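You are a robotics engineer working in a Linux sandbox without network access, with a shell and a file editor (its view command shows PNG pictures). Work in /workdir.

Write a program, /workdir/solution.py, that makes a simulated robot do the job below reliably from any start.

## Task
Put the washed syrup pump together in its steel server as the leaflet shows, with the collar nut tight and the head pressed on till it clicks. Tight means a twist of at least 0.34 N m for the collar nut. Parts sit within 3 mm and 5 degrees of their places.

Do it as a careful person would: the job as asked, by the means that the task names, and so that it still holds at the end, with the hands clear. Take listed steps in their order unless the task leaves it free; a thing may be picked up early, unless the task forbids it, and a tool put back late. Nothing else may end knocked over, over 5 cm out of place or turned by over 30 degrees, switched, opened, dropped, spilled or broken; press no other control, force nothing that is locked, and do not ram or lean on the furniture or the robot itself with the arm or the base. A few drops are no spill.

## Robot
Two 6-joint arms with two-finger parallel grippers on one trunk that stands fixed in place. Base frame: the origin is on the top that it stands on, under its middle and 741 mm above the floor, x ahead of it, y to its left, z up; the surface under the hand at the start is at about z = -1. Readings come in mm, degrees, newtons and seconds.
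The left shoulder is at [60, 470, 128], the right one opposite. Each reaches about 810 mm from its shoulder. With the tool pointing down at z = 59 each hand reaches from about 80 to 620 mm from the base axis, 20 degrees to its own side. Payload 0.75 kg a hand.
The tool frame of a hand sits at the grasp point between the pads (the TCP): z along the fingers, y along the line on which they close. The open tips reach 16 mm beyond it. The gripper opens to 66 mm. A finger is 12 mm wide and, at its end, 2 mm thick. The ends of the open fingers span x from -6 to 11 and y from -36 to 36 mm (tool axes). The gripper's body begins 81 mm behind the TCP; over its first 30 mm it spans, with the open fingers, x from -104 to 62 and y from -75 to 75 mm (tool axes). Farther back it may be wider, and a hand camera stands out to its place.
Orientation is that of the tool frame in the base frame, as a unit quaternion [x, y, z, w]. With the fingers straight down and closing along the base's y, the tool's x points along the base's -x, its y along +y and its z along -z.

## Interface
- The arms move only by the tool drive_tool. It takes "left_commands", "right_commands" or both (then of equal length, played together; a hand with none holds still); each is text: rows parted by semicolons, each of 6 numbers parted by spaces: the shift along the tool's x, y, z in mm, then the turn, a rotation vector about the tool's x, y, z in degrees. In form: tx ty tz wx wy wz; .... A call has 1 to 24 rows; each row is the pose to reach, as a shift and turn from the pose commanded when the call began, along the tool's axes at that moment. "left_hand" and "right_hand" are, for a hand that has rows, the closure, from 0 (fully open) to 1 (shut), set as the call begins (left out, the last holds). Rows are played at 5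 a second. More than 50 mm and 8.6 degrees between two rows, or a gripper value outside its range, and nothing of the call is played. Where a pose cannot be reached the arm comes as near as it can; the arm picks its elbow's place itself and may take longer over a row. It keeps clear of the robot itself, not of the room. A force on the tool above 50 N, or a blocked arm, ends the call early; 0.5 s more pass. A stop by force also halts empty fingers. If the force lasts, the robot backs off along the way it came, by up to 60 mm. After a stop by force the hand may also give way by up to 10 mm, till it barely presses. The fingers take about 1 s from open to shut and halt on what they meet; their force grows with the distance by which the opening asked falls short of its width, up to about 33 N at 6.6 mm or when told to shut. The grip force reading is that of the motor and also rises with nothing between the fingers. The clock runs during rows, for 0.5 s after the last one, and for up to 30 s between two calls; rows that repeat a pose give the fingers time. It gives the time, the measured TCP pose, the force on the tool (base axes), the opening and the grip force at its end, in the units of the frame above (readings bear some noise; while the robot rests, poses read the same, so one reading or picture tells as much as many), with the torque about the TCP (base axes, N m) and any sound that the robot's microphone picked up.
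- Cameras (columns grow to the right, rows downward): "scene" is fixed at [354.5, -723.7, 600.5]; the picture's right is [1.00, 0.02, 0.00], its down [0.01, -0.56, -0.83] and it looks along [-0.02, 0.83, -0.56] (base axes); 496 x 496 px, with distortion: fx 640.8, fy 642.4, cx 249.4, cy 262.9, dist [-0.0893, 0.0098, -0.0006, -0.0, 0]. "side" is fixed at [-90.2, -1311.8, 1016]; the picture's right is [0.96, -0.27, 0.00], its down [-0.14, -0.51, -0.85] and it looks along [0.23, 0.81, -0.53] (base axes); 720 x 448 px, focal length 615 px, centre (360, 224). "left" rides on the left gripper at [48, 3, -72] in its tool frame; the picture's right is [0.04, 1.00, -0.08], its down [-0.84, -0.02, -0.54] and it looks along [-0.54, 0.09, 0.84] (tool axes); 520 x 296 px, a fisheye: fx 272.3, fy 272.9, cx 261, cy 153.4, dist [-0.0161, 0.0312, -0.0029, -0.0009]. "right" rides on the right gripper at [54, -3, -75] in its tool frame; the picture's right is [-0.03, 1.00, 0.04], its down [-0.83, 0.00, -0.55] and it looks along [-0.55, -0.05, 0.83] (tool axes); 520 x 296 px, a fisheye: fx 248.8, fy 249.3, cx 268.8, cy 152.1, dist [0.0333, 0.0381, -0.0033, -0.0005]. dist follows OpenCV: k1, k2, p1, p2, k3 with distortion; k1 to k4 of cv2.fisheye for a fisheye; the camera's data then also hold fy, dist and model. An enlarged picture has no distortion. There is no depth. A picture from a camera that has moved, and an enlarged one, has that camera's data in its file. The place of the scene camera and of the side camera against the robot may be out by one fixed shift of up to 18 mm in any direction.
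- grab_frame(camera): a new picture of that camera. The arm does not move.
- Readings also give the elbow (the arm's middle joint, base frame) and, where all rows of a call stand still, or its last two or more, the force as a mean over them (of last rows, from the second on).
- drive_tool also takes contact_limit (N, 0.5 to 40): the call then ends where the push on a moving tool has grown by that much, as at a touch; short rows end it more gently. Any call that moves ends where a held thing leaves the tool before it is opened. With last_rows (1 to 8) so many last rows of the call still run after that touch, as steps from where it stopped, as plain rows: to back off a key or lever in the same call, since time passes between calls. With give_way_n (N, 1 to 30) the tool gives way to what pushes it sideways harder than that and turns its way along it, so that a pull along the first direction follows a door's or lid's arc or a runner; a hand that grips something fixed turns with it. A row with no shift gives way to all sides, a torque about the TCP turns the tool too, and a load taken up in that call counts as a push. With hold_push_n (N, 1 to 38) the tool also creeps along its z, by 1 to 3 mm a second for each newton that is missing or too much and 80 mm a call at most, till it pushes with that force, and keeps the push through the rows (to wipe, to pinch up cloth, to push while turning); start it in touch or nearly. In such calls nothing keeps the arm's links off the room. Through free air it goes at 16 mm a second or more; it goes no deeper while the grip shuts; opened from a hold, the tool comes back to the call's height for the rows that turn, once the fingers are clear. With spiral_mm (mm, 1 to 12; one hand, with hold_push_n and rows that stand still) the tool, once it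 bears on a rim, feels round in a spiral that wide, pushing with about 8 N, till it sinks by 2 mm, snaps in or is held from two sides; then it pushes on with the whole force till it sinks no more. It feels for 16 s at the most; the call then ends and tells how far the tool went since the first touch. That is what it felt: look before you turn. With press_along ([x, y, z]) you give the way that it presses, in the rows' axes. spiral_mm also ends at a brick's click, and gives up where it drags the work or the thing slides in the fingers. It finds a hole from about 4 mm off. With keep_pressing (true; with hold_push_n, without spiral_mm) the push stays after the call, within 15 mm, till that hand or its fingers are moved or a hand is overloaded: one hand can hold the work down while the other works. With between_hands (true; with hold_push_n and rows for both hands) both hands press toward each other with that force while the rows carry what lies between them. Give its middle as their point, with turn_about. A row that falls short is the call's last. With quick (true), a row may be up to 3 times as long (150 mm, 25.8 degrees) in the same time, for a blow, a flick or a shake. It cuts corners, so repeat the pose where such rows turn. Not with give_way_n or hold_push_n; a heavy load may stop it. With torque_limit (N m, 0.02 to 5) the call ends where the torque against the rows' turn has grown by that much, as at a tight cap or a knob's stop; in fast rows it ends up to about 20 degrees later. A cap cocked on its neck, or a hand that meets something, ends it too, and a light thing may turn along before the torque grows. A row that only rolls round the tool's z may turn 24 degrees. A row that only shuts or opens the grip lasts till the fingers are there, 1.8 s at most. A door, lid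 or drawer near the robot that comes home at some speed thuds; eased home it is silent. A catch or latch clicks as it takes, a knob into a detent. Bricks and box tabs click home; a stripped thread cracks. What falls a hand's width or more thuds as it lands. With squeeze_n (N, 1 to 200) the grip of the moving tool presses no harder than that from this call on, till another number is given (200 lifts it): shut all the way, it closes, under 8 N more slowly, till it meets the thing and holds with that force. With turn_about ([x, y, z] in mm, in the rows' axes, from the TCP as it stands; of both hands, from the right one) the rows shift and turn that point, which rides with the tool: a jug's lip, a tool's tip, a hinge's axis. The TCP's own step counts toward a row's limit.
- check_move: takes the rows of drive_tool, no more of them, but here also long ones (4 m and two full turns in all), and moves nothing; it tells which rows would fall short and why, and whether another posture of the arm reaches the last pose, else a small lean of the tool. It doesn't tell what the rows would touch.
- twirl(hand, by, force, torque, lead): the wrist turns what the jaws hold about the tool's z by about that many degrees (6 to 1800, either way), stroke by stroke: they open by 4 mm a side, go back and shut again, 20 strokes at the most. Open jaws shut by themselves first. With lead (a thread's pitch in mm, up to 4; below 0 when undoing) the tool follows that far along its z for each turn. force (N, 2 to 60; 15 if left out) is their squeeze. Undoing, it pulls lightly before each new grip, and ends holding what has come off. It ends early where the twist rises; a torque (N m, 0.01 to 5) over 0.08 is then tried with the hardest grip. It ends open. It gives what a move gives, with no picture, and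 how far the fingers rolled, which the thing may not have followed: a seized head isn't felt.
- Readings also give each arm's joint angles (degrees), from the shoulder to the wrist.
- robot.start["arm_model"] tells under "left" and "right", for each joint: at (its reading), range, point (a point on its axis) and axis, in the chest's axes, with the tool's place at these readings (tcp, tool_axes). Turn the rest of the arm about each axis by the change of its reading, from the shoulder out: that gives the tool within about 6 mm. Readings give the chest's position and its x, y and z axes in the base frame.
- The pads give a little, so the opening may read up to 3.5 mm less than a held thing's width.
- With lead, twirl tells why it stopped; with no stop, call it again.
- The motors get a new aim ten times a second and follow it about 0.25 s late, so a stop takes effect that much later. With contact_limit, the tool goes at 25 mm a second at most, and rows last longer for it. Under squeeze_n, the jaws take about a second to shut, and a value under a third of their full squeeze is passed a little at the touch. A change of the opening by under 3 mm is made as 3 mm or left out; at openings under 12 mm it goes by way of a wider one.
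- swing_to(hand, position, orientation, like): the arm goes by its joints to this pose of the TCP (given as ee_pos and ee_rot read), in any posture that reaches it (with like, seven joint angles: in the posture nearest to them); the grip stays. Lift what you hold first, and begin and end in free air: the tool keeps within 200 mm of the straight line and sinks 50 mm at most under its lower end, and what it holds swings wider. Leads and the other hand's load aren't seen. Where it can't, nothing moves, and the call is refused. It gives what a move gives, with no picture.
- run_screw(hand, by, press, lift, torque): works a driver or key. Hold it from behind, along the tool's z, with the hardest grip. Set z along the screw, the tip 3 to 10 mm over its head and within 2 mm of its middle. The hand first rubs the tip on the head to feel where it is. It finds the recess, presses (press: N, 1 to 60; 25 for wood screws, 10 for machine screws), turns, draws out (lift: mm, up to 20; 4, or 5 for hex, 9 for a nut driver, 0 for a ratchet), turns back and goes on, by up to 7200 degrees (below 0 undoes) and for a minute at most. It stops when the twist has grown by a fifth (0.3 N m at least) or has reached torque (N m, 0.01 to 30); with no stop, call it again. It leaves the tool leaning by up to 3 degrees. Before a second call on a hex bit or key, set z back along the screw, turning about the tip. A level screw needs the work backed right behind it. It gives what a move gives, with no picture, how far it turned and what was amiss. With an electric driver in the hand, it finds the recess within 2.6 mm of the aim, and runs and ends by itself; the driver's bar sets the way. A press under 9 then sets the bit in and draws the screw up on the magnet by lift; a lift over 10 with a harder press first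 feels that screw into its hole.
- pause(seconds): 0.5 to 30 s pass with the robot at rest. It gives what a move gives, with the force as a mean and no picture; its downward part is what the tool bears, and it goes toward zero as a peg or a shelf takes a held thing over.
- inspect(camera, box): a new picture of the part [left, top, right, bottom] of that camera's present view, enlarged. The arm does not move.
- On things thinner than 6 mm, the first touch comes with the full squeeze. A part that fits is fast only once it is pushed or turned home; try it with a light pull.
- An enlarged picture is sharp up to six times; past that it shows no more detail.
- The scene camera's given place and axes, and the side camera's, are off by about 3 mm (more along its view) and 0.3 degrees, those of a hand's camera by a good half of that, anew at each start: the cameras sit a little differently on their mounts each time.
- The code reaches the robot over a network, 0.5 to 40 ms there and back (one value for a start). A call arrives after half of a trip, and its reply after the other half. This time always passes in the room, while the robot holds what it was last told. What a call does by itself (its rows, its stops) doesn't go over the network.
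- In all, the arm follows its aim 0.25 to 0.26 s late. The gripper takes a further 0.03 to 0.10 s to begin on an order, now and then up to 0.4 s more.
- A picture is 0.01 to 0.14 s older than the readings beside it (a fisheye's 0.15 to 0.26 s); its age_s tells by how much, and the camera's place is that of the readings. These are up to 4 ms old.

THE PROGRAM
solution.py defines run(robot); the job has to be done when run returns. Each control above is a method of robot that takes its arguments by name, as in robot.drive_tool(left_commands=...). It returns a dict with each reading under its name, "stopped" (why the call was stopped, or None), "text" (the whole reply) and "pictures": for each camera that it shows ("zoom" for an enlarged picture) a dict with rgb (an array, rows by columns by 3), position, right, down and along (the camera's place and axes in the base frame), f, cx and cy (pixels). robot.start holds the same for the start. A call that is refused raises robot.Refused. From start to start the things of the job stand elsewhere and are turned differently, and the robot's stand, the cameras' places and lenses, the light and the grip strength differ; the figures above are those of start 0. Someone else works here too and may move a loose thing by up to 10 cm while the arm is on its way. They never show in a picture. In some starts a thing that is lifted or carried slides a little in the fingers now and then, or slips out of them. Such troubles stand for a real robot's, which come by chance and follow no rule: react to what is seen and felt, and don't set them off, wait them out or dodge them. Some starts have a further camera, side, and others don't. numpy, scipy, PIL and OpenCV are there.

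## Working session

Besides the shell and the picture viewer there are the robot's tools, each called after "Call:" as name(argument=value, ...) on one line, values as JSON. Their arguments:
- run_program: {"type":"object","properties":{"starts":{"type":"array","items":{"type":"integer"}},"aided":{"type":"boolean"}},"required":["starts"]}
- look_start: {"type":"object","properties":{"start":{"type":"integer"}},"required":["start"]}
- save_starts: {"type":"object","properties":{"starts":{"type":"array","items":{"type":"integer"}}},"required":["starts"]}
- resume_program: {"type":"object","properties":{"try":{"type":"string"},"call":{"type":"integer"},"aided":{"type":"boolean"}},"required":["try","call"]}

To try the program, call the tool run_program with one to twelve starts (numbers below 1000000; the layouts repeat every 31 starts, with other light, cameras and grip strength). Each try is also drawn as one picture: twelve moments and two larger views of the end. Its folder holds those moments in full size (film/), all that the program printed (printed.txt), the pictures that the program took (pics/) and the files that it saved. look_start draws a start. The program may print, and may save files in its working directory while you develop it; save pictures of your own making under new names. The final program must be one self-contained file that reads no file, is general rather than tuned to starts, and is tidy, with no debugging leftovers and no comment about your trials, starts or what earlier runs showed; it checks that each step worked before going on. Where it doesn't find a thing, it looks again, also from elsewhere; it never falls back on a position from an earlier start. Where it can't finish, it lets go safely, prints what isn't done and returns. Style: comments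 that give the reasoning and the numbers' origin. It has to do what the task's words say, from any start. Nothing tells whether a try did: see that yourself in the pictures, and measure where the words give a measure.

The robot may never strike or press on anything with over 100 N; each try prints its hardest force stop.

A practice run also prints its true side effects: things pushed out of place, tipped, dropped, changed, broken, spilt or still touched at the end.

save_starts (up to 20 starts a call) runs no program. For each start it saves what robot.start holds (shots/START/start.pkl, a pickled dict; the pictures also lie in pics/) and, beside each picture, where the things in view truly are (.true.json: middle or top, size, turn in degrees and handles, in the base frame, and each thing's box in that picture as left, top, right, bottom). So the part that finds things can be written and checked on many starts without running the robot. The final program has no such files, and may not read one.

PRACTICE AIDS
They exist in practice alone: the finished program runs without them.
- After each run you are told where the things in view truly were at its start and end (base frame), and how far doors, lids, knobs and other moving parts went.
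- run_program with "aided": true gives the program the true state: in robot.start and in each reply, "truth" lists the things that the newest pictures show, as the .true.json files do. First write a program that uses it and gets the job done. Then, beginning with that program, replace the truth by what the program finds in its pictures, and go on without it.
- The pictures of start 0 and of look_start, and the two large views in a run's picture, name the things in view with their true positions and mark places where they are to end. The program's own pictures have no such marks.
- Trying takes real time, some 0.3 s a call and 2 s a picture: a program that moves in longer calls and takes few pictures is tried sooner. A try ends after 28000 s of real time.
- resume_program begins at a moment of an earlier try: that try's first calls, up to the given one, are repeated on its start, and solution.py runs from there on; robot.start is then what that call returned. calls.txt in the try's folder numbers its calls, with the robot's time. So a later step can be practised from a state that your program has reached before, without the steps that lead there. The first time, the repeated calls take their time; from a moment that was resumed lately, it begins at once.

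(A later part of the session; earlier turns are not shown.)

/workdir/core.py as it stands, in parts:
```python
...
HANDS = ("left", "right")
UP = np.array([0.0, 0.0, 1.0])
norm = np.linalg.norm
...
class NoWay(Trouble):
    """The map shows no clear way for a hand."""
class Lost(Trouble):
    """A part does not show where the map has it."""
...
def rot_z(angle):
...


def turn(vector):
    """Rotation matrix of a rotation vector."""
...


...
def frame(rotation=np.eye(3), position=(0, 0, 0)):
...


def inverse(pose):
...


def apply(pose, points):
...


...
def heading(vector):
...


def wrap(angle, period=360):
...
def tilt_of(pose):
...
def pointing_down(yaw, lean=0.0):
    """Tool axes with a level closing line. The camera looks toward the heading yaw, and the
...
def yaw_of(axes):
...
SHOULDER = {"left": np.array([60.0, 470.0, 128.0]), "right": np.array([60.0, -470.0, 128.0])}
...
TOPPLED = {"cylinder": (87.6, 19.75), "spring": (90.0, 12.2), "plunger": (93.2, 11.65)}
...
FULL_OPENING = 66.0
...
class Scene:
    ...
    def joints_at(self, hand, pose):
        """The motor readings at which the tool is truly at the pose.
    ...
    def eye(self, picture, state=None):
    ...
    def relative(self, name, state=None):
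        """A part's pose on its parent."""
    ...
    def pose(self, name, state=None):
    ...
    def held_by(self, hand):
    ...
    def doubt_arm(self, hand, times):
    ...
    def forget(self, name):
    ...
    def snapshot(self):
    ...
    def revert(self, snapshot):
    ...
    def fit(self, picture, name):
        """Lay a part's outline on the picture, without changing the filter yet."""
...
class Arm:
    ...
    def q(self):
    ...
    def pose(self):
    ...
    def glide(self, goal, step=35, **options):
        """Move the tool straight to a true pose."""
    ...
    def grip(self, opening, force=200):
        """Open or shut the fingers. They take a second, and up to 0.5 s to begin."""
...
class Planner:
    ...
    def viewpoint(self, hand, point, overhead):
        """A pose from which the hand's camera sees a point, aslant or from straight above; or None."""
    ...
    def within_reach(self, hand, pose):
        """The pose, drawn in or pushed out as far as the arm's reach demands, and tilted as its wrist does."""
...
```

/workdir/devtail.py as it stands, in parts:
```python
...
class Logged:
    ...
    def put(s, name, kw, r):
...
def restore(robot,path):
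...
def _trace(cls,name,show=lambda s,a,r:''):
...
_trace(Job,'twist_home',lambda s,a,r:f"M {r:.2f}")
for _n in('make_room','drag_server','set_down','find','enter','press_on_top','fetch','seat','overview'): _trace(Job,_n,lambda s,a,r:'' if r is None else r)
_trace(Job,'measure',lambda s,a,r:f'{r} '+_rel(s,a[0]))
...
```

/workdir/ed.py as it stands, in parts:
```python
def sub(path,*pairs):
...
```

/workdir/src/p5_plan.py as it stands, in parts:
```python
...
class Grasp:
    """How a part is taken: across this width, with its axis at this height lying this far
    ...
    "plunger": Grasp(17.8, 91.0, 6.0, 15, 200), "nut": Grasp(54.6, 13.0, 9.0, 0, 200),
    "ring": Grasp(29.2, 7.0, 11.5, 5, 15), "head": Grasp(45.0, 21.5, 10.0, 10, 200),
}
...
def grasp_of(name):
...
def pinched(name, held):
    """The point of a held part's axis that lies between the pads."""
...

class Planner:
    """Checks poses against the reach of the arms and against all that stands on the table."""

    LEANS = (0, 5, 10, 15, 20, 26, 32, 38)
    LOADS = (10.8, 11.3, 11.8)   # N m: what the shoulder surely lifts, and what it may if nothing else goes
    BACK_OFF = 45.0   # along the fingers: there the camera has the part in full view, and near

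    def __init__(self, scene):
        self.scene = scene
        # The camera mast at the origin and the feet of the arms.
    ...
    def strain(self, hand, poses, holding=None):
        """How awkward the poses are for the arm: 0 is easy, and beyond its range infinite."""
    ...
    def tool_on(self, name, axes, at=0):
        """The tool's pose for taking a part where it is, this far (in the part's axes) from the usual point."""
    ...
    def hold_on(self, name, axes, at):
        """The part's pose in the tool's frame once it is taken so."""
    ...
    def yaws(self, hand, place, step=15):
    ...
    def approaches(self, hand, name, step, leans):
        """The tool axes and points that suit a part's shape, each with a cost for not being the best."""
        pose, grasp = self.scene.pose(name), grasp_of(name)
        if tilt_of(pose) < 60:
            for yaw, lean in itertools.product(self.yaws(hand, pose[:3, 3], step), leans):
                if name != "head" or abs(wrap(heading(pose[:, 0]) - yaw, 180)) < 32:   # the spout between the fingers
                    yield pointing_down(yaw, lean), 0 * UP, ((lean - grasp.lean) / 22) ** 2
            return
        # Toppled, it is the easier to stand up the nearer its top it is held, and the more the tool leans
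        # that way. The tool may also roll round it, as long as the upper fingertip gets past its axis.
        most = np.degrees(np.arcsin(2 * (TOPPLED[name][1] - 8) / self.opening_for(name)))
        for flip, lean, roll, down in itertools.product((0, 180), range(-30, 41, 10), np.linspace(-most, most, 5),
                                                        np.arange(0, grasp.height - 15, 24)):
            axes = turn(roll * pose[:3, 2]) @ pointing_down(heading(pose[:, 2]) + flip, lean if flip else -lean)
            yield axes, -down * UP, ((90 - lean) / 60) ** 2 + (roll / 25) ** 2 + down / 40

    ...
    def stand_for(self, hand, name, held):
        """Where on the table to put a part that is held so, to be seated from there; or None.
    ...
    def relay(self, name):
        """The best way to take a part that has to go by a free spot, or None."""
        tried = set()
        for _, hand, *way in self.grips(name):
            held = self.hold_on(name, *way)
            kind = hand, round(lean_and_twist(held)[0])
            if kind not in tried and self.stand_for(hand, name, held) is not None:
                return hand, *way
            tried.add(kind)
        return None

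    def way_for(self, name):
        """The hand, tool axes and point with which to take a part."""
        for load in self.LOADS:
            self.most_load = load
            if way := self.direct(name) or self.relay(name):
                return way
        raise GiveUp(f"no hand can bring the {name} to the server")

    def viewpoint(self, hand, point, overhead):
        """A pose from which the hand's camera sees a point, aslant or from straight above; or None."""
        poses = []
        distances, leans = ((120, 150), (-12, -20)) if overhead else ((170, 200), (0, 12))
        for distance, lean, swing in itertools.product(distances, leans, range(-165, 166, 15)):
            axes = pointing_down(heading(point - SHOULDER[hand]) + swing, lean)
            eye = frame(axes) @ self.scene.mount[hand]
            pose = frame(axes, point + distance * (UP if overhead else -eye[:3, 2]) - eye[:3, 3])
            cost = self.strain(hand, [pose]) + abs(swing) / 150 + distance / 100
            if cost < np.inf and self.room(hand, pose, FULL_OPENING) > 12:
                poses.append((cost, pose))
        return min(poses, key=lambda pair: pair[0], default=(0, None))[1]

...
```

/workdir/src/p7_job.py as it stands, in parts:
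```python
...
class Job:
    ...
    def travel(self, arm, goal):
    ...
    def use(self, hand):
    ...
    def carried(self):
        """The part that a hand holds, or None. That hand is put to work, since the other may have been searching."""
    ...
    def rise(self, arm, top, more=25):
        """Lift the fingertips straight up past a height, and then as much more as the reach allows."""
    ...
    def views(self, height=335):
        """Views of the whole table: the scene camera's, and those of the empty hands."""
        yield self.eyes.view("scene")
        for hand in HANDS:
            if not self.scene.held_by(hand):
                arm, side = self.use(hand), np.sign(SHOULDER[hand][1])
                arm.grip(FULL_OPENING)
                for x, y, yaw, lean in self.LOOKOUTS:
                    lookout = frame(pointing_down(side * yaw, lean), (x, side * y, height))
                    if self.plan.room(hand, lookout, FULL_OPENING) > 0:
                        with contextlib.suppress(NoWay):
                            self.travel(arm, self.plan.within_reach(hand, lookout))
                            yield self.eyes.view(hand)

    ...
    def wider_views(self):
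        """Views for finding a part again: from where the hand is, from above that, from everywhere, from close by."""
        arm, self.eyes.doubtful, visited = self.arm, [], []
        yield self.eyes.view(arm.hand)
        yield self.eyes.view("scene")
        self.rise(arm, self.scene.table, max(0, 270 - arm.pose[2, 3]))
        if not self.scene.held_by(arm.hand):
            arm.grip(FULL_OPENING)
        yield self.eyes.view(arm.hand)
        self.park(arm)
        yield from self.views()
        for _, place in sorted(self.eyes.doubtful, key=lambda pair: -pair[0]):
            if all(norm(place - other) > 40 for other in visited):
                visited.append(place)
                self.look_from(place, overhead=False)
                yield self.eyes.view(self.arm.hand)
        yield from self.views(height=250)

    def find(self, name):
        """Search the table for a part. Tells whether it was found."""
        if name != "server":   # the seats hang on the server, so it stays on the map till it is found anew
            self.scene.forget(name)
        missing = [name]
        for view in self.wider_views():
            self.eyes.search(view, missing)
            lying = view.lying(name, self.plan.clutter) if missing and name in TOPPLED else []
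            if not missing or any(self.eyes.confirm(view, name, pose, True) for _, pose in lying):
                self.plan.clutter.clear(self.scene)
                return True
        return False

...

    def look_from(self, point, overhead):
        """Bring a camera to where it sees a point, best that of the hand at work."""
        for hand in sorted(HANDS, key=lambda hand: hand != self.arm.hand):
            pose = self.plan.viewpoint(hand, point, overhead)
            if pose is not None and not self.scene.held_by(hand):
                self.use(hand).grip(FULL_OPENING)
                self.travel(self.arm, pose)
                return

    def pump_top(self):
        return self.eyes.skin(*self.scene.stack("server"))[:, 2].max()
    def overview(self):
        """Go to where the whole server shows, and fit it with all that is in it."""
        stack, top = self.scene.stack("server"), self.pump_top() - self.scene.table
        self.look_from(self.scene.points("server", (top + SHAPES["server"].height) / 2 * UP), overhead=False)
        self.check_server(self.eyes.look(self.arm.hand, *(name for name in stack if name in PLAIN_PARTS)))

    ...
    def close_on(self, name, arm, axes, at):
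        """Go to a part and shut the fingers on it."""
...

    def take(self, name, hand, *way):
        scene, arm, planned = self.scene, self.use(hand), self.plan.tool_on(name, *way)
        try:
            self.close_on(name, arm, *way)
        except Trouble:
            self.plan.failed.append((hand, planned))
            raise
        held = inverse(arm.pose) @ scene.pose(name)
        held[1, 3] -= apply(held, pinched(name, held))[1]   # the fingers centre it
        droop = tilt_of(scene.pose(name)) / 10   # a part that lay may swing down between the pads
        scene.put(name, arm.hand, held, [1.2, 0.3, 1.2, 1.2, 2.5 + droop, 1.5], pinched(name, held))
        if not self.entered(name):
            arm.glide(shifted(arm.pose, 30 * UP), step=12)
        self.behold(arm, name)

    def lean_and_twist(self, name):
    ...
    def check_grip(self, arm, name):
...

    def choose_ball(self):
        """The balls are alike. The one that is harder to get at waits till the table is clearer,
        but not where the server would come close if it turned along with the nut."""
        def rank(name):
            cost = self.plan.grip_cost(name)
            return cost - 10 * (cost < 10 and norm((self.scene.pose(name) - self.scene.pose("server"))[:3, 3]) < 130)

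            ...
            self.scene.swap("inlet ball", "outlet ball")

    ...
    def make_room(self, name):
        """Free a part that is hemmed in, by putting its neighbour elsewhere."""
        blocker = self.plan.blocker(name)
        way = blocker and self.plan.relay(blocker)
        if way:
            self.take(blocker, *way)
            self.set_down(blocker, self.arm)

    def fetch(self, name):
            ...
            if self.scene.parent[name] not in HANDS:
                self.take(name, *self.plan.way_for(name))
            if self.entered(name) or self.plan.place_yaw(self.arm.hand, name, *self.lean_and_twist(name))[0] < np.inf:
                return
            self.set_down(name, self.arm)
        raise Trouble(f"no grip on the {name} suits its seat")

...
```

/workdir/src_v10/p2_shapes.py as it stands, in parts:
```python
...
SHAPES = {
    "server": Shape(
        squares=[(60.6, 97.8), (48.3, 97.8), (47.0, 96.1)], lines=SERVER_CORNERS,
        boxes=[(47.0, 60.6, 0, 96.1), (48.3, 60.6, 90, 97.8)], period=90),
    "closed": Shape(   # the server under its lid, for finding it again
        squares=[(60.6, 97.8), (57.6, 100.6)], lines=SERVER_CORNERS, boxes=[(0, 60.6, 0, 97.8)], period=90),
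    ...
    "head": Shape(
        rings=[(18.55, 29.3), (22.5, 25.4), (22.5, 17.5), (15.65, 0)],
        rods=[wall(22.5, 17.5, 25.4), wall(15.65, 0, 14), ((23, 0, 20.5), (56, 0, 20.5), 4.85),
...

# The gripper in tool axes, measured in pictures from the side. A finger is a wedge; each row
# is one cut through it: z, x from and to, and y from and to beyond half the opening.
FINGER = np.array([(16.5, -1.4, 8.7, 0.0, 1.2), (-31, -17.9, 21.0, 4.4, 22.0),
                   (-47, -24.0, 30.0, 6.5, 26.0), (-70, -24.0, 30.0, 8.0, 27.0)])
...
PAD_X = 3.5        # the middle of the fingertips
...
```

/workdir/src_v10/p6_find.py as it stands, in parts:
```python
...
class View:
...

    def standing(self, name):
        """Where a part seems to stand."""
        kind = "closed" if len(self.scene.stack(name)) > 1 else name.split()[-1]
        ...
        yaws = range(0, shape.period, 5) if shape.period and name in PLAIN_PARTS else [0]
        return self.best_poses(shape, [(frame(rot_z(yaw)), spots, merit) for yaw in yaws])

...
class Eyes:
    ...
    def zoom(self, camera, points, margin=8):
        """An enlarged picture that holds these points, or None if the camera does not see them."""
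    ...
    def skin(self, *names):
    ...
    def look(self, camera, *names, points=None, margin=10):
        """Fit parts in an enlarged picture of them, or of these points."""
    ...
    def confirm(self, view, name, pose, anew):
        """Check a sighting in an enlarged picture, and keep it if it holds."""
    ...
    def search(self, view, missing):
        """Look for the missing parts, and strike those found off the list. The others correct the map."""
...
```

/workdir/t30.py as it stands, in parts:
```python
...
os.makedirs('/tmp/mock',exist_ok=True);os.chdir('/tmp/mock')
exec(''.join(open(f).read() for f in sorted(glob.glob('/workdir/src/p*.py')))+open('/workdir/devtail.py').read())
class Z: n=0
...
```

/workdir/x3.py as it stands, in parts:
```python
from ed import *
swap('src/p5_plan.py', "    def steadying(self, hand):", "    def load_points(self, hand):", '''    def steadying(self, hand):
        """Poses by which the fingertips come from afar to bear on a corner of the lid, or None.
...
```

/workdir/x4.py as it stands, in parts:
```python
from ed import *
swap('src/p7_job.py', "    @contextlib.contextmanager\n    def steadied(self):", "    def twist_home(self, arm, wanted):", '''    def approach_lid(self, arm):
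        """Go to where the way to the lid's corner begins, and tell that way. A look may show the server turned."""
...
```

```bash
cd /workdir; python3 t70.py 052_start285 053_start230; python3 t33.py 052_start285 053_start230 | grep -v free; for r in 052_start285 053_start230; do grep -v '^  #' runs/$r/dev.txt | grep -v 'stroke\|check_mouth' | cut -c1-150 | tail -32; echo; done
```

```text
052_start285 1/1 2/-0 0/-0 -2/5 0/1 2/0 |-2/-1 2/-0 3/0 5/-0 6/9 5/1 |3/-1 4/-1 8/0 4/1 5/1 2/-0 |-1/4 0/1 3/2 6/1 3/1 6/1 5/0 4/-0 3/2 10/5 1/6 2/17 1/3 5/2 4/1 4/13 |0/2 1/0 2/2 0/0 3/1 5/0 2/1 2/2 7/-0 5/-0 0/1 5/1 7/2 3/5 5/4 6/16 |3/5 21/2[-3]
053_start230 4/0 5/1 5/-4 8/-4 8/-4 |7/2 4/2 6/-4 10/-5 8/-4 |5/-1 5/2 7/1 7/-1 3/-0 |5/0 1/-0 2/-0 6/0 6/0 |4/2 4/1 5/-3 6/-1 8/-0 |0/-3 8/0 8/0 6/0 3/0 3/0 2/1 2/1 5/-0 2/-2 8/-1 6/-2 6/-1 |9/1 6/2 7/2 1/-1 6/3 4/2 3/-1 5/1 4/2 7/2 5/2 10/1 7/1 |2/6 7/3 3/6 4/6 7/5 4/6 3/6 6/6 27/7[-5]
  M 9 39 34 41 40 52 48 42 42 36 16 31 47 53 52 45 67 | F 18.7 grip 32.9 lid -6.0 nut -10.0 rel 137.0
  M 14 29 40 36 33 46 42 37 50 46 45 47 45 46 47 56 52 41 44 47 44 49 42 48 56 53 | F 19.4 grip 32.4 lid -28.0 nut -32.0 rel -54.0
CK nut call 0
#0 direct nut ('right', 50, 0, 0) 
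#15 take nut right open 51.8 lean/twist [ -1.  -49.5] mid [ 3.51 -0.01  9.39] 
#15 fetch nut  
#28 press firm False miss [-0.1  -0.48  0.68 -0.07  0.18 -0.16] F [6.4, 4.1, 1.6] 
#29 enter nut  
#44 press firm False miss [ 0.16  0.15 -0.38 -0.07  0.17  0.09] F [-1.0, 0.4, 2.2] 
#55 regrip_nut z 24.0 off [-0.06 -0.09] tilt 0.6 yaw -25.0 server 12.0 open 51.5 
#75 regrip_nut z 23.5 off [-0.15 -0.34] tilt 0.7 yaw -25.0 server 12.0 open 51.1 
#90 regrip_nut z 22.4 off [ 0.25 -0.08] tilt 0.6 yaw -25.0 server 12.0 open 51.5 
#106 regrip_nut z 21.7 off [0.06 0.02] tilt 0.5 yaw -25.0 server 12.0 open 51.1 
#136 regrip_nut z 20.4 off [0.46 0.3 ] tilt 0.6 yaw -25.0 server 12.0 open 51.5 
#165 regrip_nut z 19.3 off [0.52 0.25] tilt 0.5 yaw -25.0 server 12.0 open 51.1 
#167 steadying left (array([ 366., -155.,  110.]), -52, 55, array([-67.,  44.,  62.,  30.,  26., -41.])) 
#174 regrip_nut z 19.3 off [ 0.11 -0.07] tilt 0.5 yaw -25.0 server 12.0 open 53.3 
#174 steadying left (array([ 366., -155.,  110.]), -52, 55, array([-67.,  44.,  62.,  30.,  26., -41.])) 
#179 steadying left (array([ 368., -151.,  110.]), -51, 55, array([-67.,  43.,  63.,  31.,  26., -41.])) 
#200 press firm True miss [-0.48 -1.28  6.57 -0.01 -0.32 -0.15] F [-0.3, -2.1, 13.5] 
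#203 press firm True miss [ 0.7   0.48  4.01  0.11 -0.2  -0.01] F [-1.1, -0.3, 14.2] 
#220 twist_home M 0.55 
#232 seat nut  cpu15
#237 overview  
#238 measure nut True z 19.5 off [-0.06 -0.09] tilt 0.5 yaw -25.0 
#238 check_seat nut z 19.2 off [0. 0.] tilt 0.0 yaw 0.0 seated True TRUE [([425.0, -197.0, 114.0], 49.0, 0, [103.0, 126.0])] 

CK nut call 0
#0 direct nut ('right', -49, 32, 0) 
#19 take nut right open 51.5 lean/twist [33.1 49.5] mid [ 2.22 -0.03  8.25] 
#19 fetch nut  
#50 press firm False miss [ 0.7   0.5  -1.81  0.14 -0.12  0.13] F [1.8, 2.8, 2.9] 
#51 enter nut  
#64 press firm False miss [ 1.12  0.11 -1.54 -0.03 -0.27 -0.03] F [2.2, 3.4, 2.9] 
#97 regrip_nut z 25.9 off [-0.22  0.34] tilt 0.5 yaw -41.7 server 55.1 open 52.1 
#115 regrip_nut z 25.3 off [0.23 0.52] tilt 0.5 yaw -41.7 server 55.1 open 51.8 
#133 regrip_nut z 24.3 off [0.12 0.91] tilt 0.6 yaw -41.7 server 55.1 open 51.8 
#151 regrip_nut z 23.6 off [0.1  0.47] tilt 0.5 yaw -41.7 server 55.1 open 51.8 
#169 regrip_nut z 22.6 off [0.22 0.71] tilt 0.5 yaw -41.7 server 55.1 open 51.8 
#181 regrip_nut z 21.8 off [0.11 0.24] tilt 0.5 yaw -41.7 server 55.1 open 51.5 
#207 regrip_nut z 21.0 off [0.   0.01] tilt 0.4 yaw -41.7 server 55.1 open 51.8 
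#233 regrip_nut z 20.1 off [-0.03  0.25] tilt 0.4 yaw -41.7 server 55.1 open 51.8 
#242 steadying right (array([369.,  36., 108.]), 22, 55, array([ 72.,  31.,  85., -70.,  43.,  95.])) 
#255 regrip_nut z 19.7 off [0.18 0.01] tilt 0.2 yaw -41.7 server 55.1 open 52.4 
#255 steadying right (array([370.,  36., 108.]), 22, 55, array([ 72.,  31.,  84., -70.,  43.,  95.])) 
#260 steadying right (array([370.,  43., 108.]), 22, 55, array([ 72.,  32.,  83., -69.,  43.,  94.])) 
#276 press firm True miss [-0.32  0.66  6.17  0.39  0.03  0.06] F [-1.3, -3.0, 13.8] 
#278 press firm True miss [-0.   -0.    3.89 -0.13 -0.09 -0.02] F [1.4, -3.7, 11.7] 
#304 twist_home M 0.52 
#318 seat nut  cpu21
#323 overview  
#324 measure nut True z 19.4 off [ 0.02 -0.04] tilt 0.2 yaw -41.7 
#324 check_seat nut z 19.2 off [0. 0.] tilt 0.0 yaw 0.0 seated True TRUE [([448.0, 39.0, 112.0], 148.0, 0, [101.0, 123.0])] 
```

```bash
cd /workdir; sed -n 1,215p src/p1_base.py; cat e15.py
```

```text
"""Assemble the syrup pump in its server, in the leaflet's order.

The arms read their pose some millimetres and degrees wrong, while the parts fit with under a
millimetre of play. So one Kalman filter holds the parts' places together with the errors of
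arms and cameras, and every picture corrects it by laying the parts' known outlines on the
picture's edges. Moves are planned against that map and servoed joint by joint.

Units are mm, degrees and newtons. A pose is a 4 x 4 matrix in the base frame.
"""
import contextlib
import itertools

import cv2
import numpy as np
from scipy.ndimage import distance_transform_edt, map_coordinates
from scipy.spatial import ConvexHull, KDTree
from scipy.spatial.transform import Rotation

HANDS = ("left", "right")
UP = np.array([0.0, 0.0, 1.0])
norm = np.linalg.norm


class Trouble(Exception):
    """A step did not work out. The caller looks again and retries."""


class GiveUp(Exception):
    """The job cannot be finished."""


class Bump(Trouble):
    """A hand met something where the map has free air."""


class NoWay(Trouble):
    """The map shows no clear way for a hand."""


class Lost(Trouble):
    """A part does not show where the map has it."""

    def __init__(self, name):
        super().__init__(f"the {name} is not where it was")
        self.name = name


# ---------------------------------------------------------------------------------------------
# Geometry
# ---------------------------------------------------------------------------------------------

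def rot_y(angle):
    c, s = np.cos(np.radians(angle)), np.sin(np.radians(angle))
    return np.array([[c, 0, s], [0, 1, 0], [-s, 0, c]])


def rot_z(angle):
    c, s = np.cos(np.radians(angle)), np.sin(np.radians(angle))
    return np.array([[c, -s, 0], [s, c, 0], [0, 0, 1]])


def turn(vector):
    """Rotation matrix of a rotation vector."""
    return cv2.Rodrigues(np.radians(np.asarray(vector, float)))[0]


def turn_of(matrix):
    """Rotation vector of a rotation matrix."""
    return np.degrees(Rotation.from_matrix(matrix[:3, :3]).as_rotvec())


def frame(rotation=np.eye(3), position=(0, 0, 0)):
    pose = np.eye(4)
    pose[:3, :3], pose[:3, 3] = rotation, position
    return pose


def inverse(pose):
    return frame(pose[:3, :3].T, -pose[:3, :3].T @ pose[:3, 3])


def apply(pose, points):
    return np.asarray(points, float) @ pose[:3, :3].T + pose[:3, 3]


def shifted(pose, shift):
    return frame(pose[:3, :3], pose[:3, 3] + shift)


def nudged(pose, step):
    """The pose shifted by step[:3] and turned about its own origin by step[3:6]."""
    return frame(turn(step[3:6]) @ pose[:3, :3], pose[:3, 3] + step[:3])


def step_between(start, end):
    """The step for which nudged(start, step) is end."""
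    return np.r_[end[:3, 3] - start[:3, 3], turn_of(end[:3, :3] @ start[:3, :3].T)]


def unit(vectors):
    return vectors / (norm(vectors, axis=-1, keepdims=True) + 1e-12)


def heading(vector):
    return np.degrees(np.arctan2(vector[1], vector[0]))


def wrap(angle, period=360):
    return (angle + period / 2) % period - period / 2


def tilt_of(pose):
    return np.degrees(np.arccos(np.clip(pose[2, 2], -1, 1)))


def circle(radius, z=0.0, count=24):
    angle = np.arange(count) * 2 * np.pi / count
    return np.c_[radius * np.cos(angle), radius * np.sin(angle), np.full(count, z)]


def table_grid(low, high, spacing, z):
    """Points of a level grid, indexed by x and then y."""
    axes = (np.arange(a, b, spacing) for a, b in zip(low, high))
    return np.stack(np.meshgrid(*axes, z, indexing="ij"), -1)[:, :, 0]


def pointing_down(yaw, lean=0.0):
    """Tool axes with a level closing line. The camera looks toward the heading yaw, and the
    fingers swing that way by lean."""
    return rot_z(yaw) @ rot_y(180 - lean)


def yaw_of(axes):
    return heading(axes[:, 1]) - 90


def holder(held, stand=np.eye(4)):
    """The tool's pose, at yaw 0 in the frame stand, at which a part that it holds so stands on that frame."""
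    up = held[:3, 2]
    ahead = unit(np.cross((0, 1, 0), up))
    return stand @ frame([ahead, np.cross(up, ahead), up]) @ frame(position=-held[:3, 3])


def lean_and_twist(held):
    """The tool's lean when a part that it holds so is upright, and the part's yaw less the tool's."""
    pose = holder(held)
    return heading((-pose[2, 2], pose[0, 2])), heading(pose @ held[:, 0])


# ---------------------------------------------------------------------------------------------
# Arm kinematics (lengths and ranges as in robot.start["arm_model"])
# ---------------------------------------------------------------------------------------------

SHOULDER = {"left": np.array([60.0, 470.0, 128.0]), "right": np.array([60.0, -470.0, 128.0])}
UPPER_ARM, FOREARM, WRIST_TO_TCP = np.array([60.0, 0.0, 300.0]), 300.0, 199.8
UPPER_ARM_SKEW = np.degrees(np.arctan2(UPPER_ARM[0], UPPER_ARM[2]))
# The ranges, less room for the friction lead. The elbow also keeps off its stretched pose
# (11 degrees) and the wrist off its straight one, where small shifts need large turns.
JOINT_LOW = np.array([-170, -98, 24, -120, 15, -170])
JOINT_HIGH = np.array([170, 65, 165, 120, 121, 170])


def arm_points(hand, q):
    """Elbow, wrist and tool pose at the joint angles q, counted as for the right arm."""
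    axes = rot_z(q[0]) @ rot_y(q[1])
    elbow = SHOULDER[hand] + axes @ UPPER_ARM
    axes = axes @ rot_y(q[2])
    wrist = elbow + FOREARM * axes[:, 2]
    axes = axes @ rot_z(q[3]) @ rot_y(q[4]) @ rot_z(q[5])
    return elbow, wrist, frame(axes, wrist + WRIST_TO_TCP * axes[:, 2])


def forward(hand, q):
    return arm_points(hand, q)[2]


def joints_for(hand, pose, least_bend=0.0):
    """Joint angles with the elbow up and the wrist bent down. Beyond reach, the elbow keeps its least bend."""
    wrist = pose[:3, 3] - WRIST_TO_TCP * pose[:3, 2] - SHOULDER[hand]
    upper = norm(UPPER_ARM)
    cosine = np.clip((wrist @ wrist - upper ** 2 - FOREARM ** 2) / (2 * upper * FOREARM), -1, 1)
    bend = max(np.arccos(cosine), np.radians(least_bend))
    slope = np.arctan2(norm(wrist[:2]), wrist[2]) - np.arctan2(FOREARM * np.sin(bend),
                                                               upper + FOREARM * np.cos(bend))
    waist = heading(wrist)
    shoulder, elbow = np.degrees(slope) - UPPER_ARM_SKEW, np.degrees(bend) + UPPER_ARM_SKEW
    rest = (rot_z(waist) @ rot_y(shoulder + elbow)).T @ pose[:3, :3]
    return np.array([waist, shoulder, elbow, heading(rest[:, 2]), tilt_of(rest),
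                     heading((-rest[2, 0], rest[2, 1]))])


def in_range(q):
    """Whether these joints, counted from the waist on, are within their ranges."""
    return bool(np.all((q > JOINT_LOW[:len(q)]) & (q < JOINT_HIGH[:len(q)])))


def shoulder_load(q, weight):
    """Gravity's torque on the shoulder (N m) with this weight in the hand, for links of 2.2 kg in all.

    The shoulder lifts briskly up to about 9, and only at a creep by 10.9.
    """
    levers = np.sin(np.radians([q[1] + UPPER_ARM_SKEW, q[1] + q[2], q[1] + q[2] + q[4]]))
    return levers @ ((6.1, 3.44, 0.77) + weight * np.array([norm(UPPER_ARM), FOREARM, WRIST_TO_TCP]) / 1000)


def weight_of(name):
    """The steel lid weighs from 2 to 5 N; the other parts are light."""
    return 4.5 if name == "lid" else 0.5 if name else 0.0


def read_pose(reply, hand):
    return frame(Rotation.from_quat(reply[hand + "_ee_rot"]).as_matrix(), reply[hand + "_ee_pos"])


# ---------------------------------------------------------------------------------------------
# forced drops, except where the run has a real one
_init=Job.survey
DROP=[]
def survey(self):
    _init(self)
    if norm(self.scene.pose('cylinder')[:2,3]-(439,-37))>20: DROP.extend(['cylinder','plunger'])
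Job.survey=survey
_fetch=Job.bring
def bring(self,name,arm):
    if name in DROP:
        DROP.remove(name)
        self.rise(arm,0,70)
        o=min(66,arm.opening+8)
        arm.play([shifted(arm.command,np.array([6,5,0])*k) for k in (1,2,3,3,3,3)],**{arm.hand+'_hand':1-o/66})
        arm.grip(0)
        raise Bump('dropped')
    return _fetch(self,name,arm)
Job.bring=bring
_run=run
def run(robot): _run(Logged(robot))
```

```bash
cd /workdir; python3 - <<'E'
from ed import *
sub('src/p7_job.py',
'''                arm, side = self.use(hand), np.sign(SHOULDER[hand][1])
                arm.grip(FULL_OPENING)
''','''                side = np.sign(SHOULDER[hand][1])
                self.use(hand).grip(FULL_OPENING)
''',
'''self.travel(arm, self.plan.within_reach(hand, lookout))''','''self.travel(self.use(hand), self.plan.within_reach(hand, lookout))''',
'''        self.rise(arm, self.scene.table, max(0, 270 - arm.pose[2, 3]))
''','''        self.rise(self.use(arm.hand), self.scene.table, max(0, 270 - arm.pose[2, 3]))
''',
'''    def find(self, name):
''','''    def bears_out(self, name):
        """Keep a part on the map if it shows from close by. From afar, a drawing on the leaflet can pass for it."""
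        with contextlib.suppress(NoWay):
            if self.look_from(self.eyes.skin(name).mean(axis=0)) and self.eyes.look(self.arm.hand, name)[name]:
                return True
        self.scene.forget(name)
        return False

    def find(self, name):
''',
'''        missing = [name]
        for view in self.wider_views():
            self.eyes.search(view, missing)
            lying = view.lying(name, self.plan.clutter) if missing and name in TOPPLED else []
            if not missing or any(self.eyes.confirm(view, name, pose, True) for _, pose in lying):
''','''        for view in self.wider_views():
            if self.eyes.spot(view, name, self.plan.clutter) and (name == "server" or self.bears_out(name)):
''',
'''    def look_from(self, point, overhead):
        """Bring a camera to where it sees a point, best that of the hand at work."""
''','''    def look_from(self, point, overhead=False):
        """Bring a camera to where it sees a point, best that of the hand at work. Tells whether one got there."""
''',
'''                self.travel(self.arm, pose)
                return
''','''                self.travel(self.arm, pose)
                return True
        return False
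''',
'''self.look_from(place, overhead=False)''','''self.look_from(place)''',
''' / 2 * UP), overhead=False)''',''' / 2 * UP))''',
'''        """Free a part that is hemmed in, by putting its neighbour elsewhere."""
''','''        """Free a part that is hemmed in, by putting its neighbour elsewhere."""
        if not self.bears_out(name):
            raise Lost(name)
''')
open('/workdir/src/p6_find.py','a').write('''
    def spot(self, view, name, clutter):
        """Look for a part that may have fallen. Tells whether it is on the map now."""
        missing = [name]
        self.search(view, missing)
        lying = view.lying(name, clutter) if missing and name in TOPPLED else []
        return not missing or any(self.confirm(view, name, pose, True) for _, pose in lying)
''')
E
cat > t71.py <<'E'
exec(open('/workdir/t30.py').read())
seen=set()
for p in sorted(glob.glob('/workdir/runs/*/ck_lid.pkl'))[::-1]:
    r=p.split('/')[-2];L=int(r.split('start')[1])%31
    if L in seen: continue
    seen.add(L);job=restore(None,r+'/ck_lid.pkl');job.plan.most_load=10.8
    print(r,[n for n in job.scene.parent if n!='server' and all(job.plan.viewpoint(h,job.eyes.skin(n).mean(0),False) is None for h in HANDS)],end='; ')
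E
python3 t71.py; ls runs | grep -c . ; grep -l "TROUBLE head" runs/*/dev.txt
```

```text
050_start285 []; 050_start280 []; 050_start279 []; 048_start267 ['outlet ball']; 048_start265 []; 048_start263 []; 048_start259 []; 048_start256 []; 048_start255 ['ring']; 048_start253 []; 048_start250 []; 048_start230 []; 047_start235 []; 047_start233 []; 047_start231 []; 047_start227 []; 047_start226 []; 047_start189 []; 045_start198 []; 045_start190 []; 100
runs/044_start163/dev.txt
```

```bash
cd /workdir; python3 - <<'E'
from ed import *
sub('src/p5_plan.py',
'''else ((170, 200), (0, 12))''','''else ((170, 200), (0, 12, 30))''',
'''abs(swing) / 150 + distance / 100
''','''abs(swing) / 150 + distance / 100 + 5 * (lean > 20)
''')
E
python3 t71.py; grep -n "TROUBLE" -B8 -A30 runs/044_start163/dev.txt | cut -c1-160 | sed -n 1,60p; ls runs/049_start283 runs/049_start283/pics | head -20;  ls runs/049_start283/pics | wc -l
```

```text
050_start285 []; 050_start280 []; 050_start279 []; 048_start267 []; 048_start265 []; 048_start263 []; 048_start259 []; 048_start256 []; 048_start255 []; 048_start253 []; 048_start250 []; 048_start230 []; 047_start235 []; 047_start233 []; 047_start231 []; 047_start227 []; 047_start226 []; 047_start189 []; 045_start198 []; 045_start190 []; 294-  #976 l hea:97/153/0.9
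295-  #978 l hea:97/153/1.3
296-  #988 l hea:96/146/1.1
297-#988 take head left open 41.5 lean/twist [   4.3 -154. ] mid [ 2.57  0.13 10.38] 
298-#988 fetch head  
299-#989 heard None stopped stopped in row 6 (left hand): the held thing left the tool; the commanded pose is now the measured one
300-#989 enter raised Bump('stopped in row 6 (left hand): the held thing left the tool; the commanded pose is now the measured one')
301-#989 seat raised Bump('stopped in row 6 (left hand): the held thing left the tool; the commanded pose is now the measured one')
302:TROUBLE head stopped in row 6 (left hand): the held thing left the tool; the commanded pose is now the measured one
303-  #995 confirm left server 1  score 0.65 err 4 share 0.98 n 122 sur 0.9 True
304-#995 find server True 
305-  #1004 confirm scene head 1  score 0.78 err 46 share 0.56 n 166 sur 1.0 False
306-  #1009 confirm left head 1  score 0.77 err 54 share 0.58 n 184 sur 3.8 False
307-  #1013 confirm left head 1  score 0.74 err 58 share 0.42 n 187 sur 1.9 False
308-  #1020 confirm left head 1  score 0.77 err 54 share 0.44 n 179 sur 1.1 False
309-  #1021 confirm left head 1  score 0.56 err 287 share 0.27 n 180 sur 1.2 False
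310-  #1025 confirm left head 1  score 0.78 err 54 share 0.54 n 171 sur 2.1 False
311-  #1026 confirm left head 1  score 0.57 err 291 share 0.36 n 183 sur 1.0 False
312-  #1033 confirm right head 1  score 0.76 err 34 share 0.45 n 181 sur 1.1 False
313-  #1037 confirm right head 1  score 0.75 err 38 share 0.39 n 183 sur 1.3 False
314-  #1038 confirm right head 1  score 0.57 err 345 share 0.25 n 155 sur 0.3 False
315-  #1043 confirm right head 1  score 0.72 err 38 share 0.45 n 181 sur 0.9 False
316-  #1047 confirm right head 1  score 0.79 err 42 share 0.44 n 175 sur 1.0 False
317-  #1048 confirm right head 1  score 0.57 err 534 share 0.26 n 172 sur 2.1 False
318-  #1052 confirm right head 1  score 0.78 err 42 share 0.41 n 172 sur 2.1 False
319-  #1054 confirm scene head 1  score 0.78 err 46 share 0.57 n 166 sur 0.9 False
320-  #1062 confirm left head 1  score 0.74 err 58 share 0.48 n 180 sur 4.1 False
321-  #1066 confirm left head 1  score 0.72 err 62 share 0.47 n 178 sur 4.7 False
322-  #1070 confirm left head 1  score 0.72 err 58 share 0.42 n 184 sur 0.9 False
323-  #1074 confirm left head 1  score 0.71 err 54 share 0.34 n 148 sur 1.4 False
324-  #1075 confirm left head 1  score 0.58 err 259 share 0.26 n 184 sur 0.7 False
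325-  #1079 confirm left head 1  score 0.79 err 54 share 0.48 n 176 sur 1.7 False
326-  #1080 confirm left head 1  score 0.56 err 554 share 0.23 n 187 sur 2.1 False
327-  #1087 confirm right head 1  score 0.70 err 30 share 0.44 n 180 sur 3.1 False
328-  #1092 confirm right head 1  score 0.60 err 530 share 0.29 n 170 sur 1.0 False
329-  #1096 confirm right head 1  score 0.74 err 42 share 0.39 n 176 sur 2.1 False
330-#1096 find head False cpu20
runs/049_start283:
calls.txt
film
film.png
pics
printed.txt
solution.py

runs/049_start283/pics:
000_left.json
000_left.png
000_right.json
000_right.png
000_scene.json
000_scene.png
000_side.json
000_side.png
006_scene.json
006_scene.png
007_zoom.json
458
```

```bash
cd /workdir; cat mont.py; ls runs/049_start283/pics/*zoom.png | tail -12; python3 mont.py 4 380 $(ls runs/049_start283/pics/*zoom.png | sort -V | tail -8)
```

```text
import sys
from PIL import Image, ImageDraw
def mont(files,cols,out='/workdir/m.png',size=None,label=False):
    ims=[Image.open(f).convert('RGB') if isinstance(f,str) else Image.fromarray(f) for f in files]
    if size: ims=[m.resize((size,int(m.height*size/m.width)),Image.LANCZOS) for m in ims]
    w=max(m.width for m in ims);h=max(m.height for m in ims)
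    W=Image.new('RGB',(w*cols,h*((len(ims)+cols-1)//cols)))
    d=ImageDraw.Draw(W)
    for i,m in enumerate(ims):
        W.paste(m,((i%cols)*w,(i//cols)*h))
        if label: d.text(((i%cols)*w+3,(i//cols)*h+3),label[i] if isinstance(label,list) else files[i][-40:],fill=(255,255,0))
    W.save(out)
if __name__=='__main__':
    mont(sys.argv[3:],int(sys.argv[1]),size=int(sys.argv[2]) or None,label=True)
runs/049_start283/pics/845_zoom.png
runs/049_start283/pics/847_zoom.png
runs/049_start283/pics/853_zoom.png
runs/049_start283/pics/859_zoom.png
runs/049_start283/pics/860_zoom.png
runs/049_start283/pics/861_zoom.png
runs/049_start283/pics/863_zoom.png
runs/049_start283/pics/868_zoom.png
runs/049_start283/pics/874_zoom.png
runs/049_start283/pics/875_zoom.png
runs/049_start283/pics/877_zoom.png
runs/049_start283/pics/883_zoom.png
```

View /workdir/m.png

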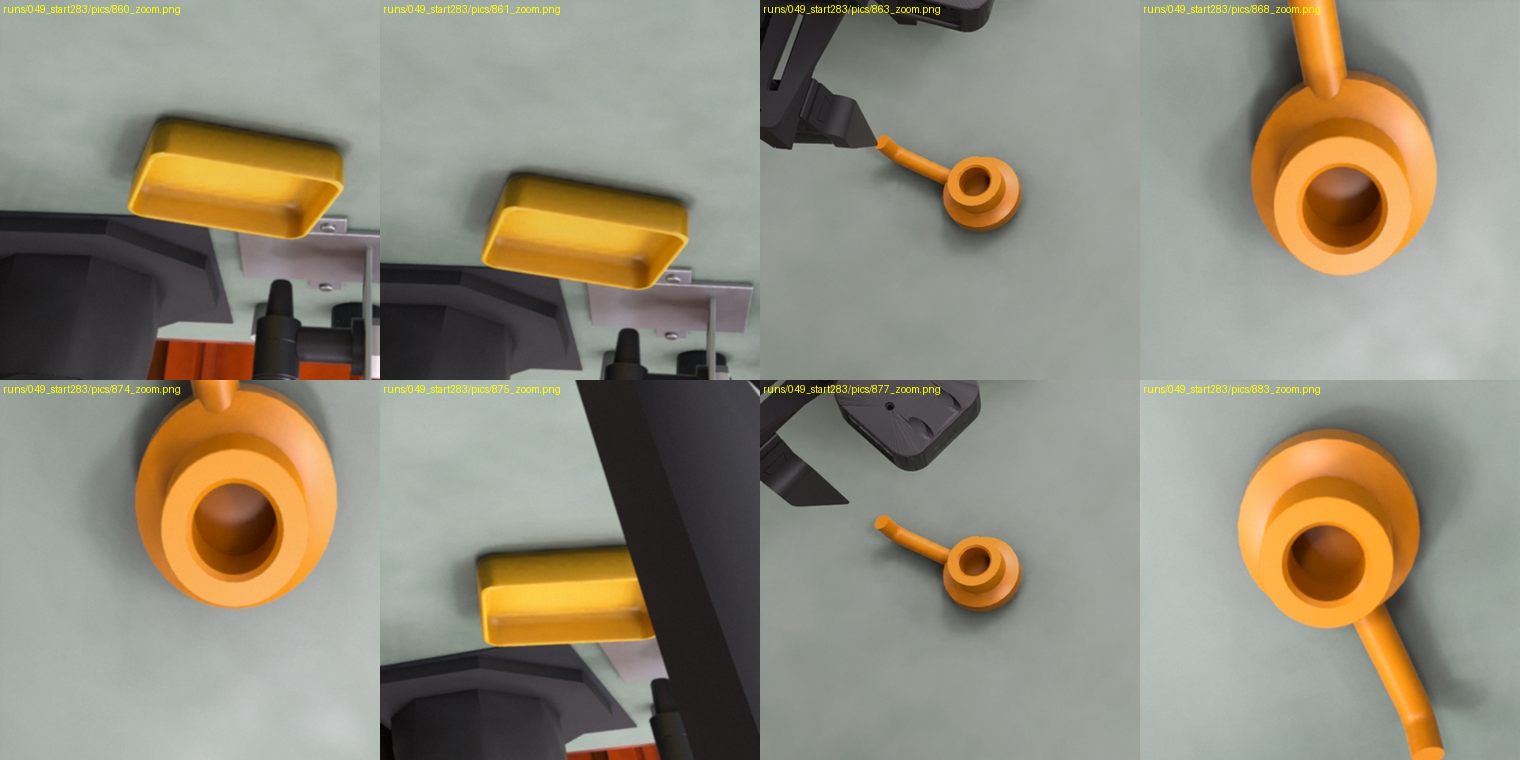

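```bash
cd /workdir; cp -r src src_v11; python3 - <<'E'
from ed import *
sub('src/p2_shapes.py',
'''(22.5, 17.5), (15.65, 0)],''','''(22.5, 17.5), (15.65, 0), (10.3, 0)],''',
'''

# The gripper in tool axes''','''

def upended(name, scale):
    """The pose of a part that lies on its top."""
    return frame(turn((180, 0, 0)), scale * SHAPES[name].height * UP)


# The gripper in tool axes''')
sub('src/p6_find.py',
'''    def standing(self, name):
        """Where a part seems to stand."""''','''    def standing(self, name, rest=np.eye(4)):
        """Where a part seems to stand, on its foot or as given."""''',
'''[(frame(rot_z(yaw)), spots, merit) for yaw in yaws]''','''[(frame(rot_z(yaw)) @ rest, spots, merit) for yaw in yaws]''',
'''        self.search(view, missing)
        lying = view.lying(name, clutter) if missing and name in TOPPLED else []
        return not missing or any(self.confirm(view, name, pose, True) for _, pose in lying)
''','''        self.search(view, missing)
        if missing and name in (*TOPPLED, "head"):
            poses = view.standing(name, upended(name, self.scene.scale)) if name == "head" else view.lying(name, clutter)
            return any(self.confirm(view, name, pose, True) for _, pose in poses)
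        return not missing

    def which_way_up(self, camera, name):
        """Keep a part on the map on its foot or on its top, whichever fits better."""
        scene, ways, picture = self.scene, [], self.zoom(camera, self.skin(name), 25)
        for _ in range(2):
            scene.put(name, "table", scene.relative(name) @ upended(name, scene.scale), [8, 8, 1, 2, 2, 12])
            ways.append((scene.fit(picture, name).share, scene.snapshot()))
        scene.revert(max(ways, key=lambda way: way[0])[1])
''')
sub('src/p5_plan.py',
'''"head": Grasp(45.0, 21.5, 10.0, 10, 200),''','''"head": Grasp(45.0, 21.5, 10.0, 10, 200, waist=31.3),''',
'''        if tilt_of(pose) < 60:
            for yaw, lean in itertools.product(self.yaws(hand, pose[:3, 3], step), leans):
                if name != "head" or abs(wrap(heading(pose[:, 0]) - yaw, 180)) < 32:   # the spout between the fingers
                    yield pointing_down(yaw, lean), 0 * UP, ((lean - grasp.lean) / 22) ** 2
''','''        if not 60 < tilt_of(pose) < 120:
            at = (pose[2, 2] < 0) * (6 - grasp.height) * UP   # upended, it is taken by its foot
            for yaw, lean in itertools.product(self.yaws(hand, pose[:3, 3], step), leans):
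                if name != "head" or abs(wrap(heading(pose[:, 0]) - yaw, 180)) < 32:   # the spout between the fingers
                    yield pointing_down(yaw, lean), at, ((lean - grasp.lean) / 22) ** 2
''',
'''class Planner:
''','''def wrong_way_up(name, held):
    return name == "head" and held[2, 2] > 0


class Planner:
''',
'''        """The best way to take a part that has to go by a free spot, or None."""''',
'''        """The best way to take a part that has to go by a free spot or from hand to hand, or None."""''',
'''            if kind not in tried and self.stand_for(hand, name, held) is not None:''',
'''            if wrong_way_up(name, held) or kind not in tried and self.stand_for(hand, name, held) is not None:''',
'''    def way_for(self, name):
''','''    def handover(self, giver, taker, name):
        """Where one hand holds out an upended part, high over all things, and the other's axes against the part's."""
        def cost(hand, pose):
            return self.strain(hand, [pose, pose @ frame(position=-75 * UP)])

        held, across, ways = self.scene.relative(name), heading(SHOULDER[taker] - SHOULDER[giver]), []
        middle = apply(held, grasp_of(name).height * UP)
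        for x, swing, lean, roll in itertools.product((280, 380), (-20, 0, 20), range(60, 121, 15), range(-90, 91, 45)):
            offer = frame(pointing_down(across + swing, lean) @ rot_z(roll), (x, 0, 370))
            for grip in itertools.product((-25, 0, 25, 155, 180, 205), (0, 15)) if cost(giver, offer) < np.inf else ():
                axes = held[:3, :3] @ pointing_down(*grip)
                pose = offer @ frame(axes, middle - axes @ (PAD_X, 0, grasp_of(name).depth))
                ways.append((cost(giver, offer) + cost(taker, pose), offer, pointing_down(*grip)))
        least, *way = min(ways, key=lambda way: way[0])
        if least == np.inf:
            raise NoWay(f"the hands cannot pass the {name} on")
        return way

    def way_for(self, name):
''')
sub('src/p7_job.py',
'''    def take(self, name, hand, *way):
        scene, arm, planned = self.scene, self.use(hand), self.plan.tool_on(name, *way)
''','''    def note_hold(self, name, arm):
        pose = self.scene.pose(name)
        held = inverse(arm.pose) @ pose
        held[1, 3] -= apply(held, pinched(name, held))[1]   # the fingers centre it
        droop = 9 * norm(pose[:2, 2])   # a part that is held level may swing down between the pads
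        self.scene.put(name, arm.hand, held, [1.2, 0.3, 1.2, 1.2, 2.5 + droop, 1.5], pinched(name, held))

    def take(self, name, hand, *way):
        arm, planned = self.use(hand), self.plan.tool_on(name, *way)
''',
'''        held = inverse(arm.pose) @ scene.pose(name)
        held[1, 3] -= apply(held, pinched(name, held))[1]   # the fingers centre it
        droop = tilt_of(scene.pose(name)) / 10   # a part that lay may swing down between the pads
        scene.put(name, arm.hand, held, [1.2, 0.3, 1.2, 1.2, 2.5 + droop, 1.5], pinched(name, held))
''','''        self.note_hold(name, arm)
''',
'''            if self.look_from(self.eyes.skin(name).mean(axis=0)) and self.eyes.look(self.arm.hand, name)[name]:
                return True
''','''            if self.look_from(self.eyes.skin(name).mean(axis=0)):
                if name == "head":
                    self.eyes.which_way_up(self.arm.hand, name)
                if self.eyes.look(self.arm.hand, name)[name]:
                    return True
''',
'''    def choose_ball(self):
''','''    def turn_over(self, name):
        """Pass an upended part from hand to hand, which brings it the right way up."""
        giver, taker = self.arm, self.idle_arm
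        offer, axes = self.plan.handover(giver.hand, taker.hand, name)
        self.travel(giver, offer)
        self.check_grip(giver, name)
        self.scene.doubt_arm(giver.hand, 6)   # the arms' errors were learnt with the hands pointing down
        try:
            self.close_on(name, taker, self.scene.pose(name)[:3, :3] @ axes, 0)
            self.note_hold(name, taker)
        finally:
            empty = taker if self.scene.held_by(giver.hand) else giver
            empty.grip(FULL_OPENING)
            empty.glide(empty.pose @ frame(position=-75 * UP), step=12)
            self.carried()
        self.check_grip(taker, name)

    def choose_ball(self):
''',
'''                self.take(name, *self.plan.way_for(name))
''','''                self.take(name, *self.plan.way_for(name))
            if wrong_way_up(name, self.scene.relative(name)):
                self.turn_over(name)
''')
sub('devtail.py',"for _n in('make_room',","_trace(Planner,'handover',lambda s,a,r:(s.scene.joints_at(a[0],r[0]).round(),r[0][:3,3],round(yaw_of(r[1])),round(180-tilt_of(r[1]))))\n_trace(Job,'turn_over',lambda s,a,r:f\"open {s.arm.opening} lean/twist {np.round(s.lean_and_twist(a[0]),1)} mid {apply(s.scene.relative(a[0]),grasp_of(a[0]).height*s.scene.scale*UP)}\")\n_trace(Job,'bears_out',lambda s,a,r:r and (s.scene.pose(a[0])[:3,3],round(tilt_of(s.scene.pose(a[0])))))\nfor _n in('make_room',")
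E
cat > t72.py <<'E'
exec(open('/workdir/t30.py').read())
job=restore(None,'050_start285/ck_head.pkl');s,p=job.scene,job.plan
for yaw in (0,70,140,210,280):
  for xy in ((300,60),(480,30),(250,-250)):
    s.put('head','table',frame(rot_z(yaw),(*xy,0))@upended('head',s.scale),[1]*6)
    t=time.time();hand,*way=p.way_for('head');held=p.hold_on('head',*way)
    s.put('head',hand,held,[1]*6);other=[h for h in HANDS if h!=hand][0]
    offer,axes=p.handover(hand,other,'head');q0=s.q[hand];s.q[hand]=s.joints_at(hand,offer)
    g=p.tool_on('head',s.pose('head')[:3,:3]@axes)
    print(yaw,xy,hand,round(180-tilt_of(way[0])),s.q[hand].round(),s.joints_at(other,g).round(),offer[:3,3],round(180-tilt_of(axes)),round(time.time()-t,1));s.q[hand]=q0
E
python3 t72.py
```

```text
0 (300, 60) left 10 [-48.   6.  84. -55.  28. 144.] [33. 26. 68. 91. 81. 44.] [380.   0. 370.] 15 5.5
0 (480, 30) left 15 [-48.   6.  84. -55.  28. 144.] [32. 31. 60. 90. 86. 48.] [380.   0. 370.] 15 3.2
0 (250, -250) right 10 [ 38.  26.  74. 106.  78. -19.] [ -59.    0.   83.   19.   35. -151.] [380.   0. 370.] 15 3.8
70 (300, 60) right 10 [ 38.  26.  74. 106.  78. -19.] [ -61.   -1.   88.   34.   29. -143.] [380.   0. 370.] 15 4.8
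70 (480, 30) left 15 [-61.  -1.  84. -13.  40. 101.] [ 41.  29.  74. 102. 101. 109.] [280.   0. 370.] 15 3.0
70 (250, -250) right 10 [ 38.  26.  74. 106.  78. -64.] [ -51.   -1.   87.  -22.   31. -157.] [380.   0. 370.] 15 3.2
140 (300, 60) left 10 [-48.   6.  84. -55.  28. 144.] [33. 25. 72. 93. 79. 32.] [380.   0. 370.] 15 4.8
140 (480, 30) left 15 [-48.   6.  84. -55.  28. 144.] [33. 27. 69. 96. 82. 18.] [380.   0. 370.] 15 3.0
140 (250, -250) right 10 [ 38.  26.  74. 106.  78. -64.] [ -52.   -1.   87.  -15.   29. -154.] [380.   0. 370.] 15 4.7
210 (300, 60) right 10 [ 38.  26.  74. 106.  78. -19.] [ -59.    0.   83.   18.   35. -152.] [380.   0. 370.] 15 5.7
210 (480, 30) left 15 [-48.   6.  84. -55.  28. 144.] [32. 31. 60. 90. 86. 48.] [380.   0. 370.] 15 3.2
210 (250, -250) right 10 [ 38.  26.  74. 106.  78. -19.] [ -59.    0.   83.   19.   35. -151.] [380.   0. 370.] 15 3.1
280 (300, 60) left 10 [-61.  -1.  84. -13.  40. 101.] [ 41.  25.  80. 104.  97. 106.] [280.   0. 370.] 15 3.8
280 (480, 30) left 15 [-61.  -1.  84. -13.  40. 101.] [ 41.  29.  74. 102. 101. 109.] [280.   0. 370.] 15 2.9
280 (250, -250) right 10 [ 38.  26.  74. 106.  78. -64.] [ -51.   -1.   87.  -22.   31. -157.] [380.   0. 370.] 15 3.7
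```

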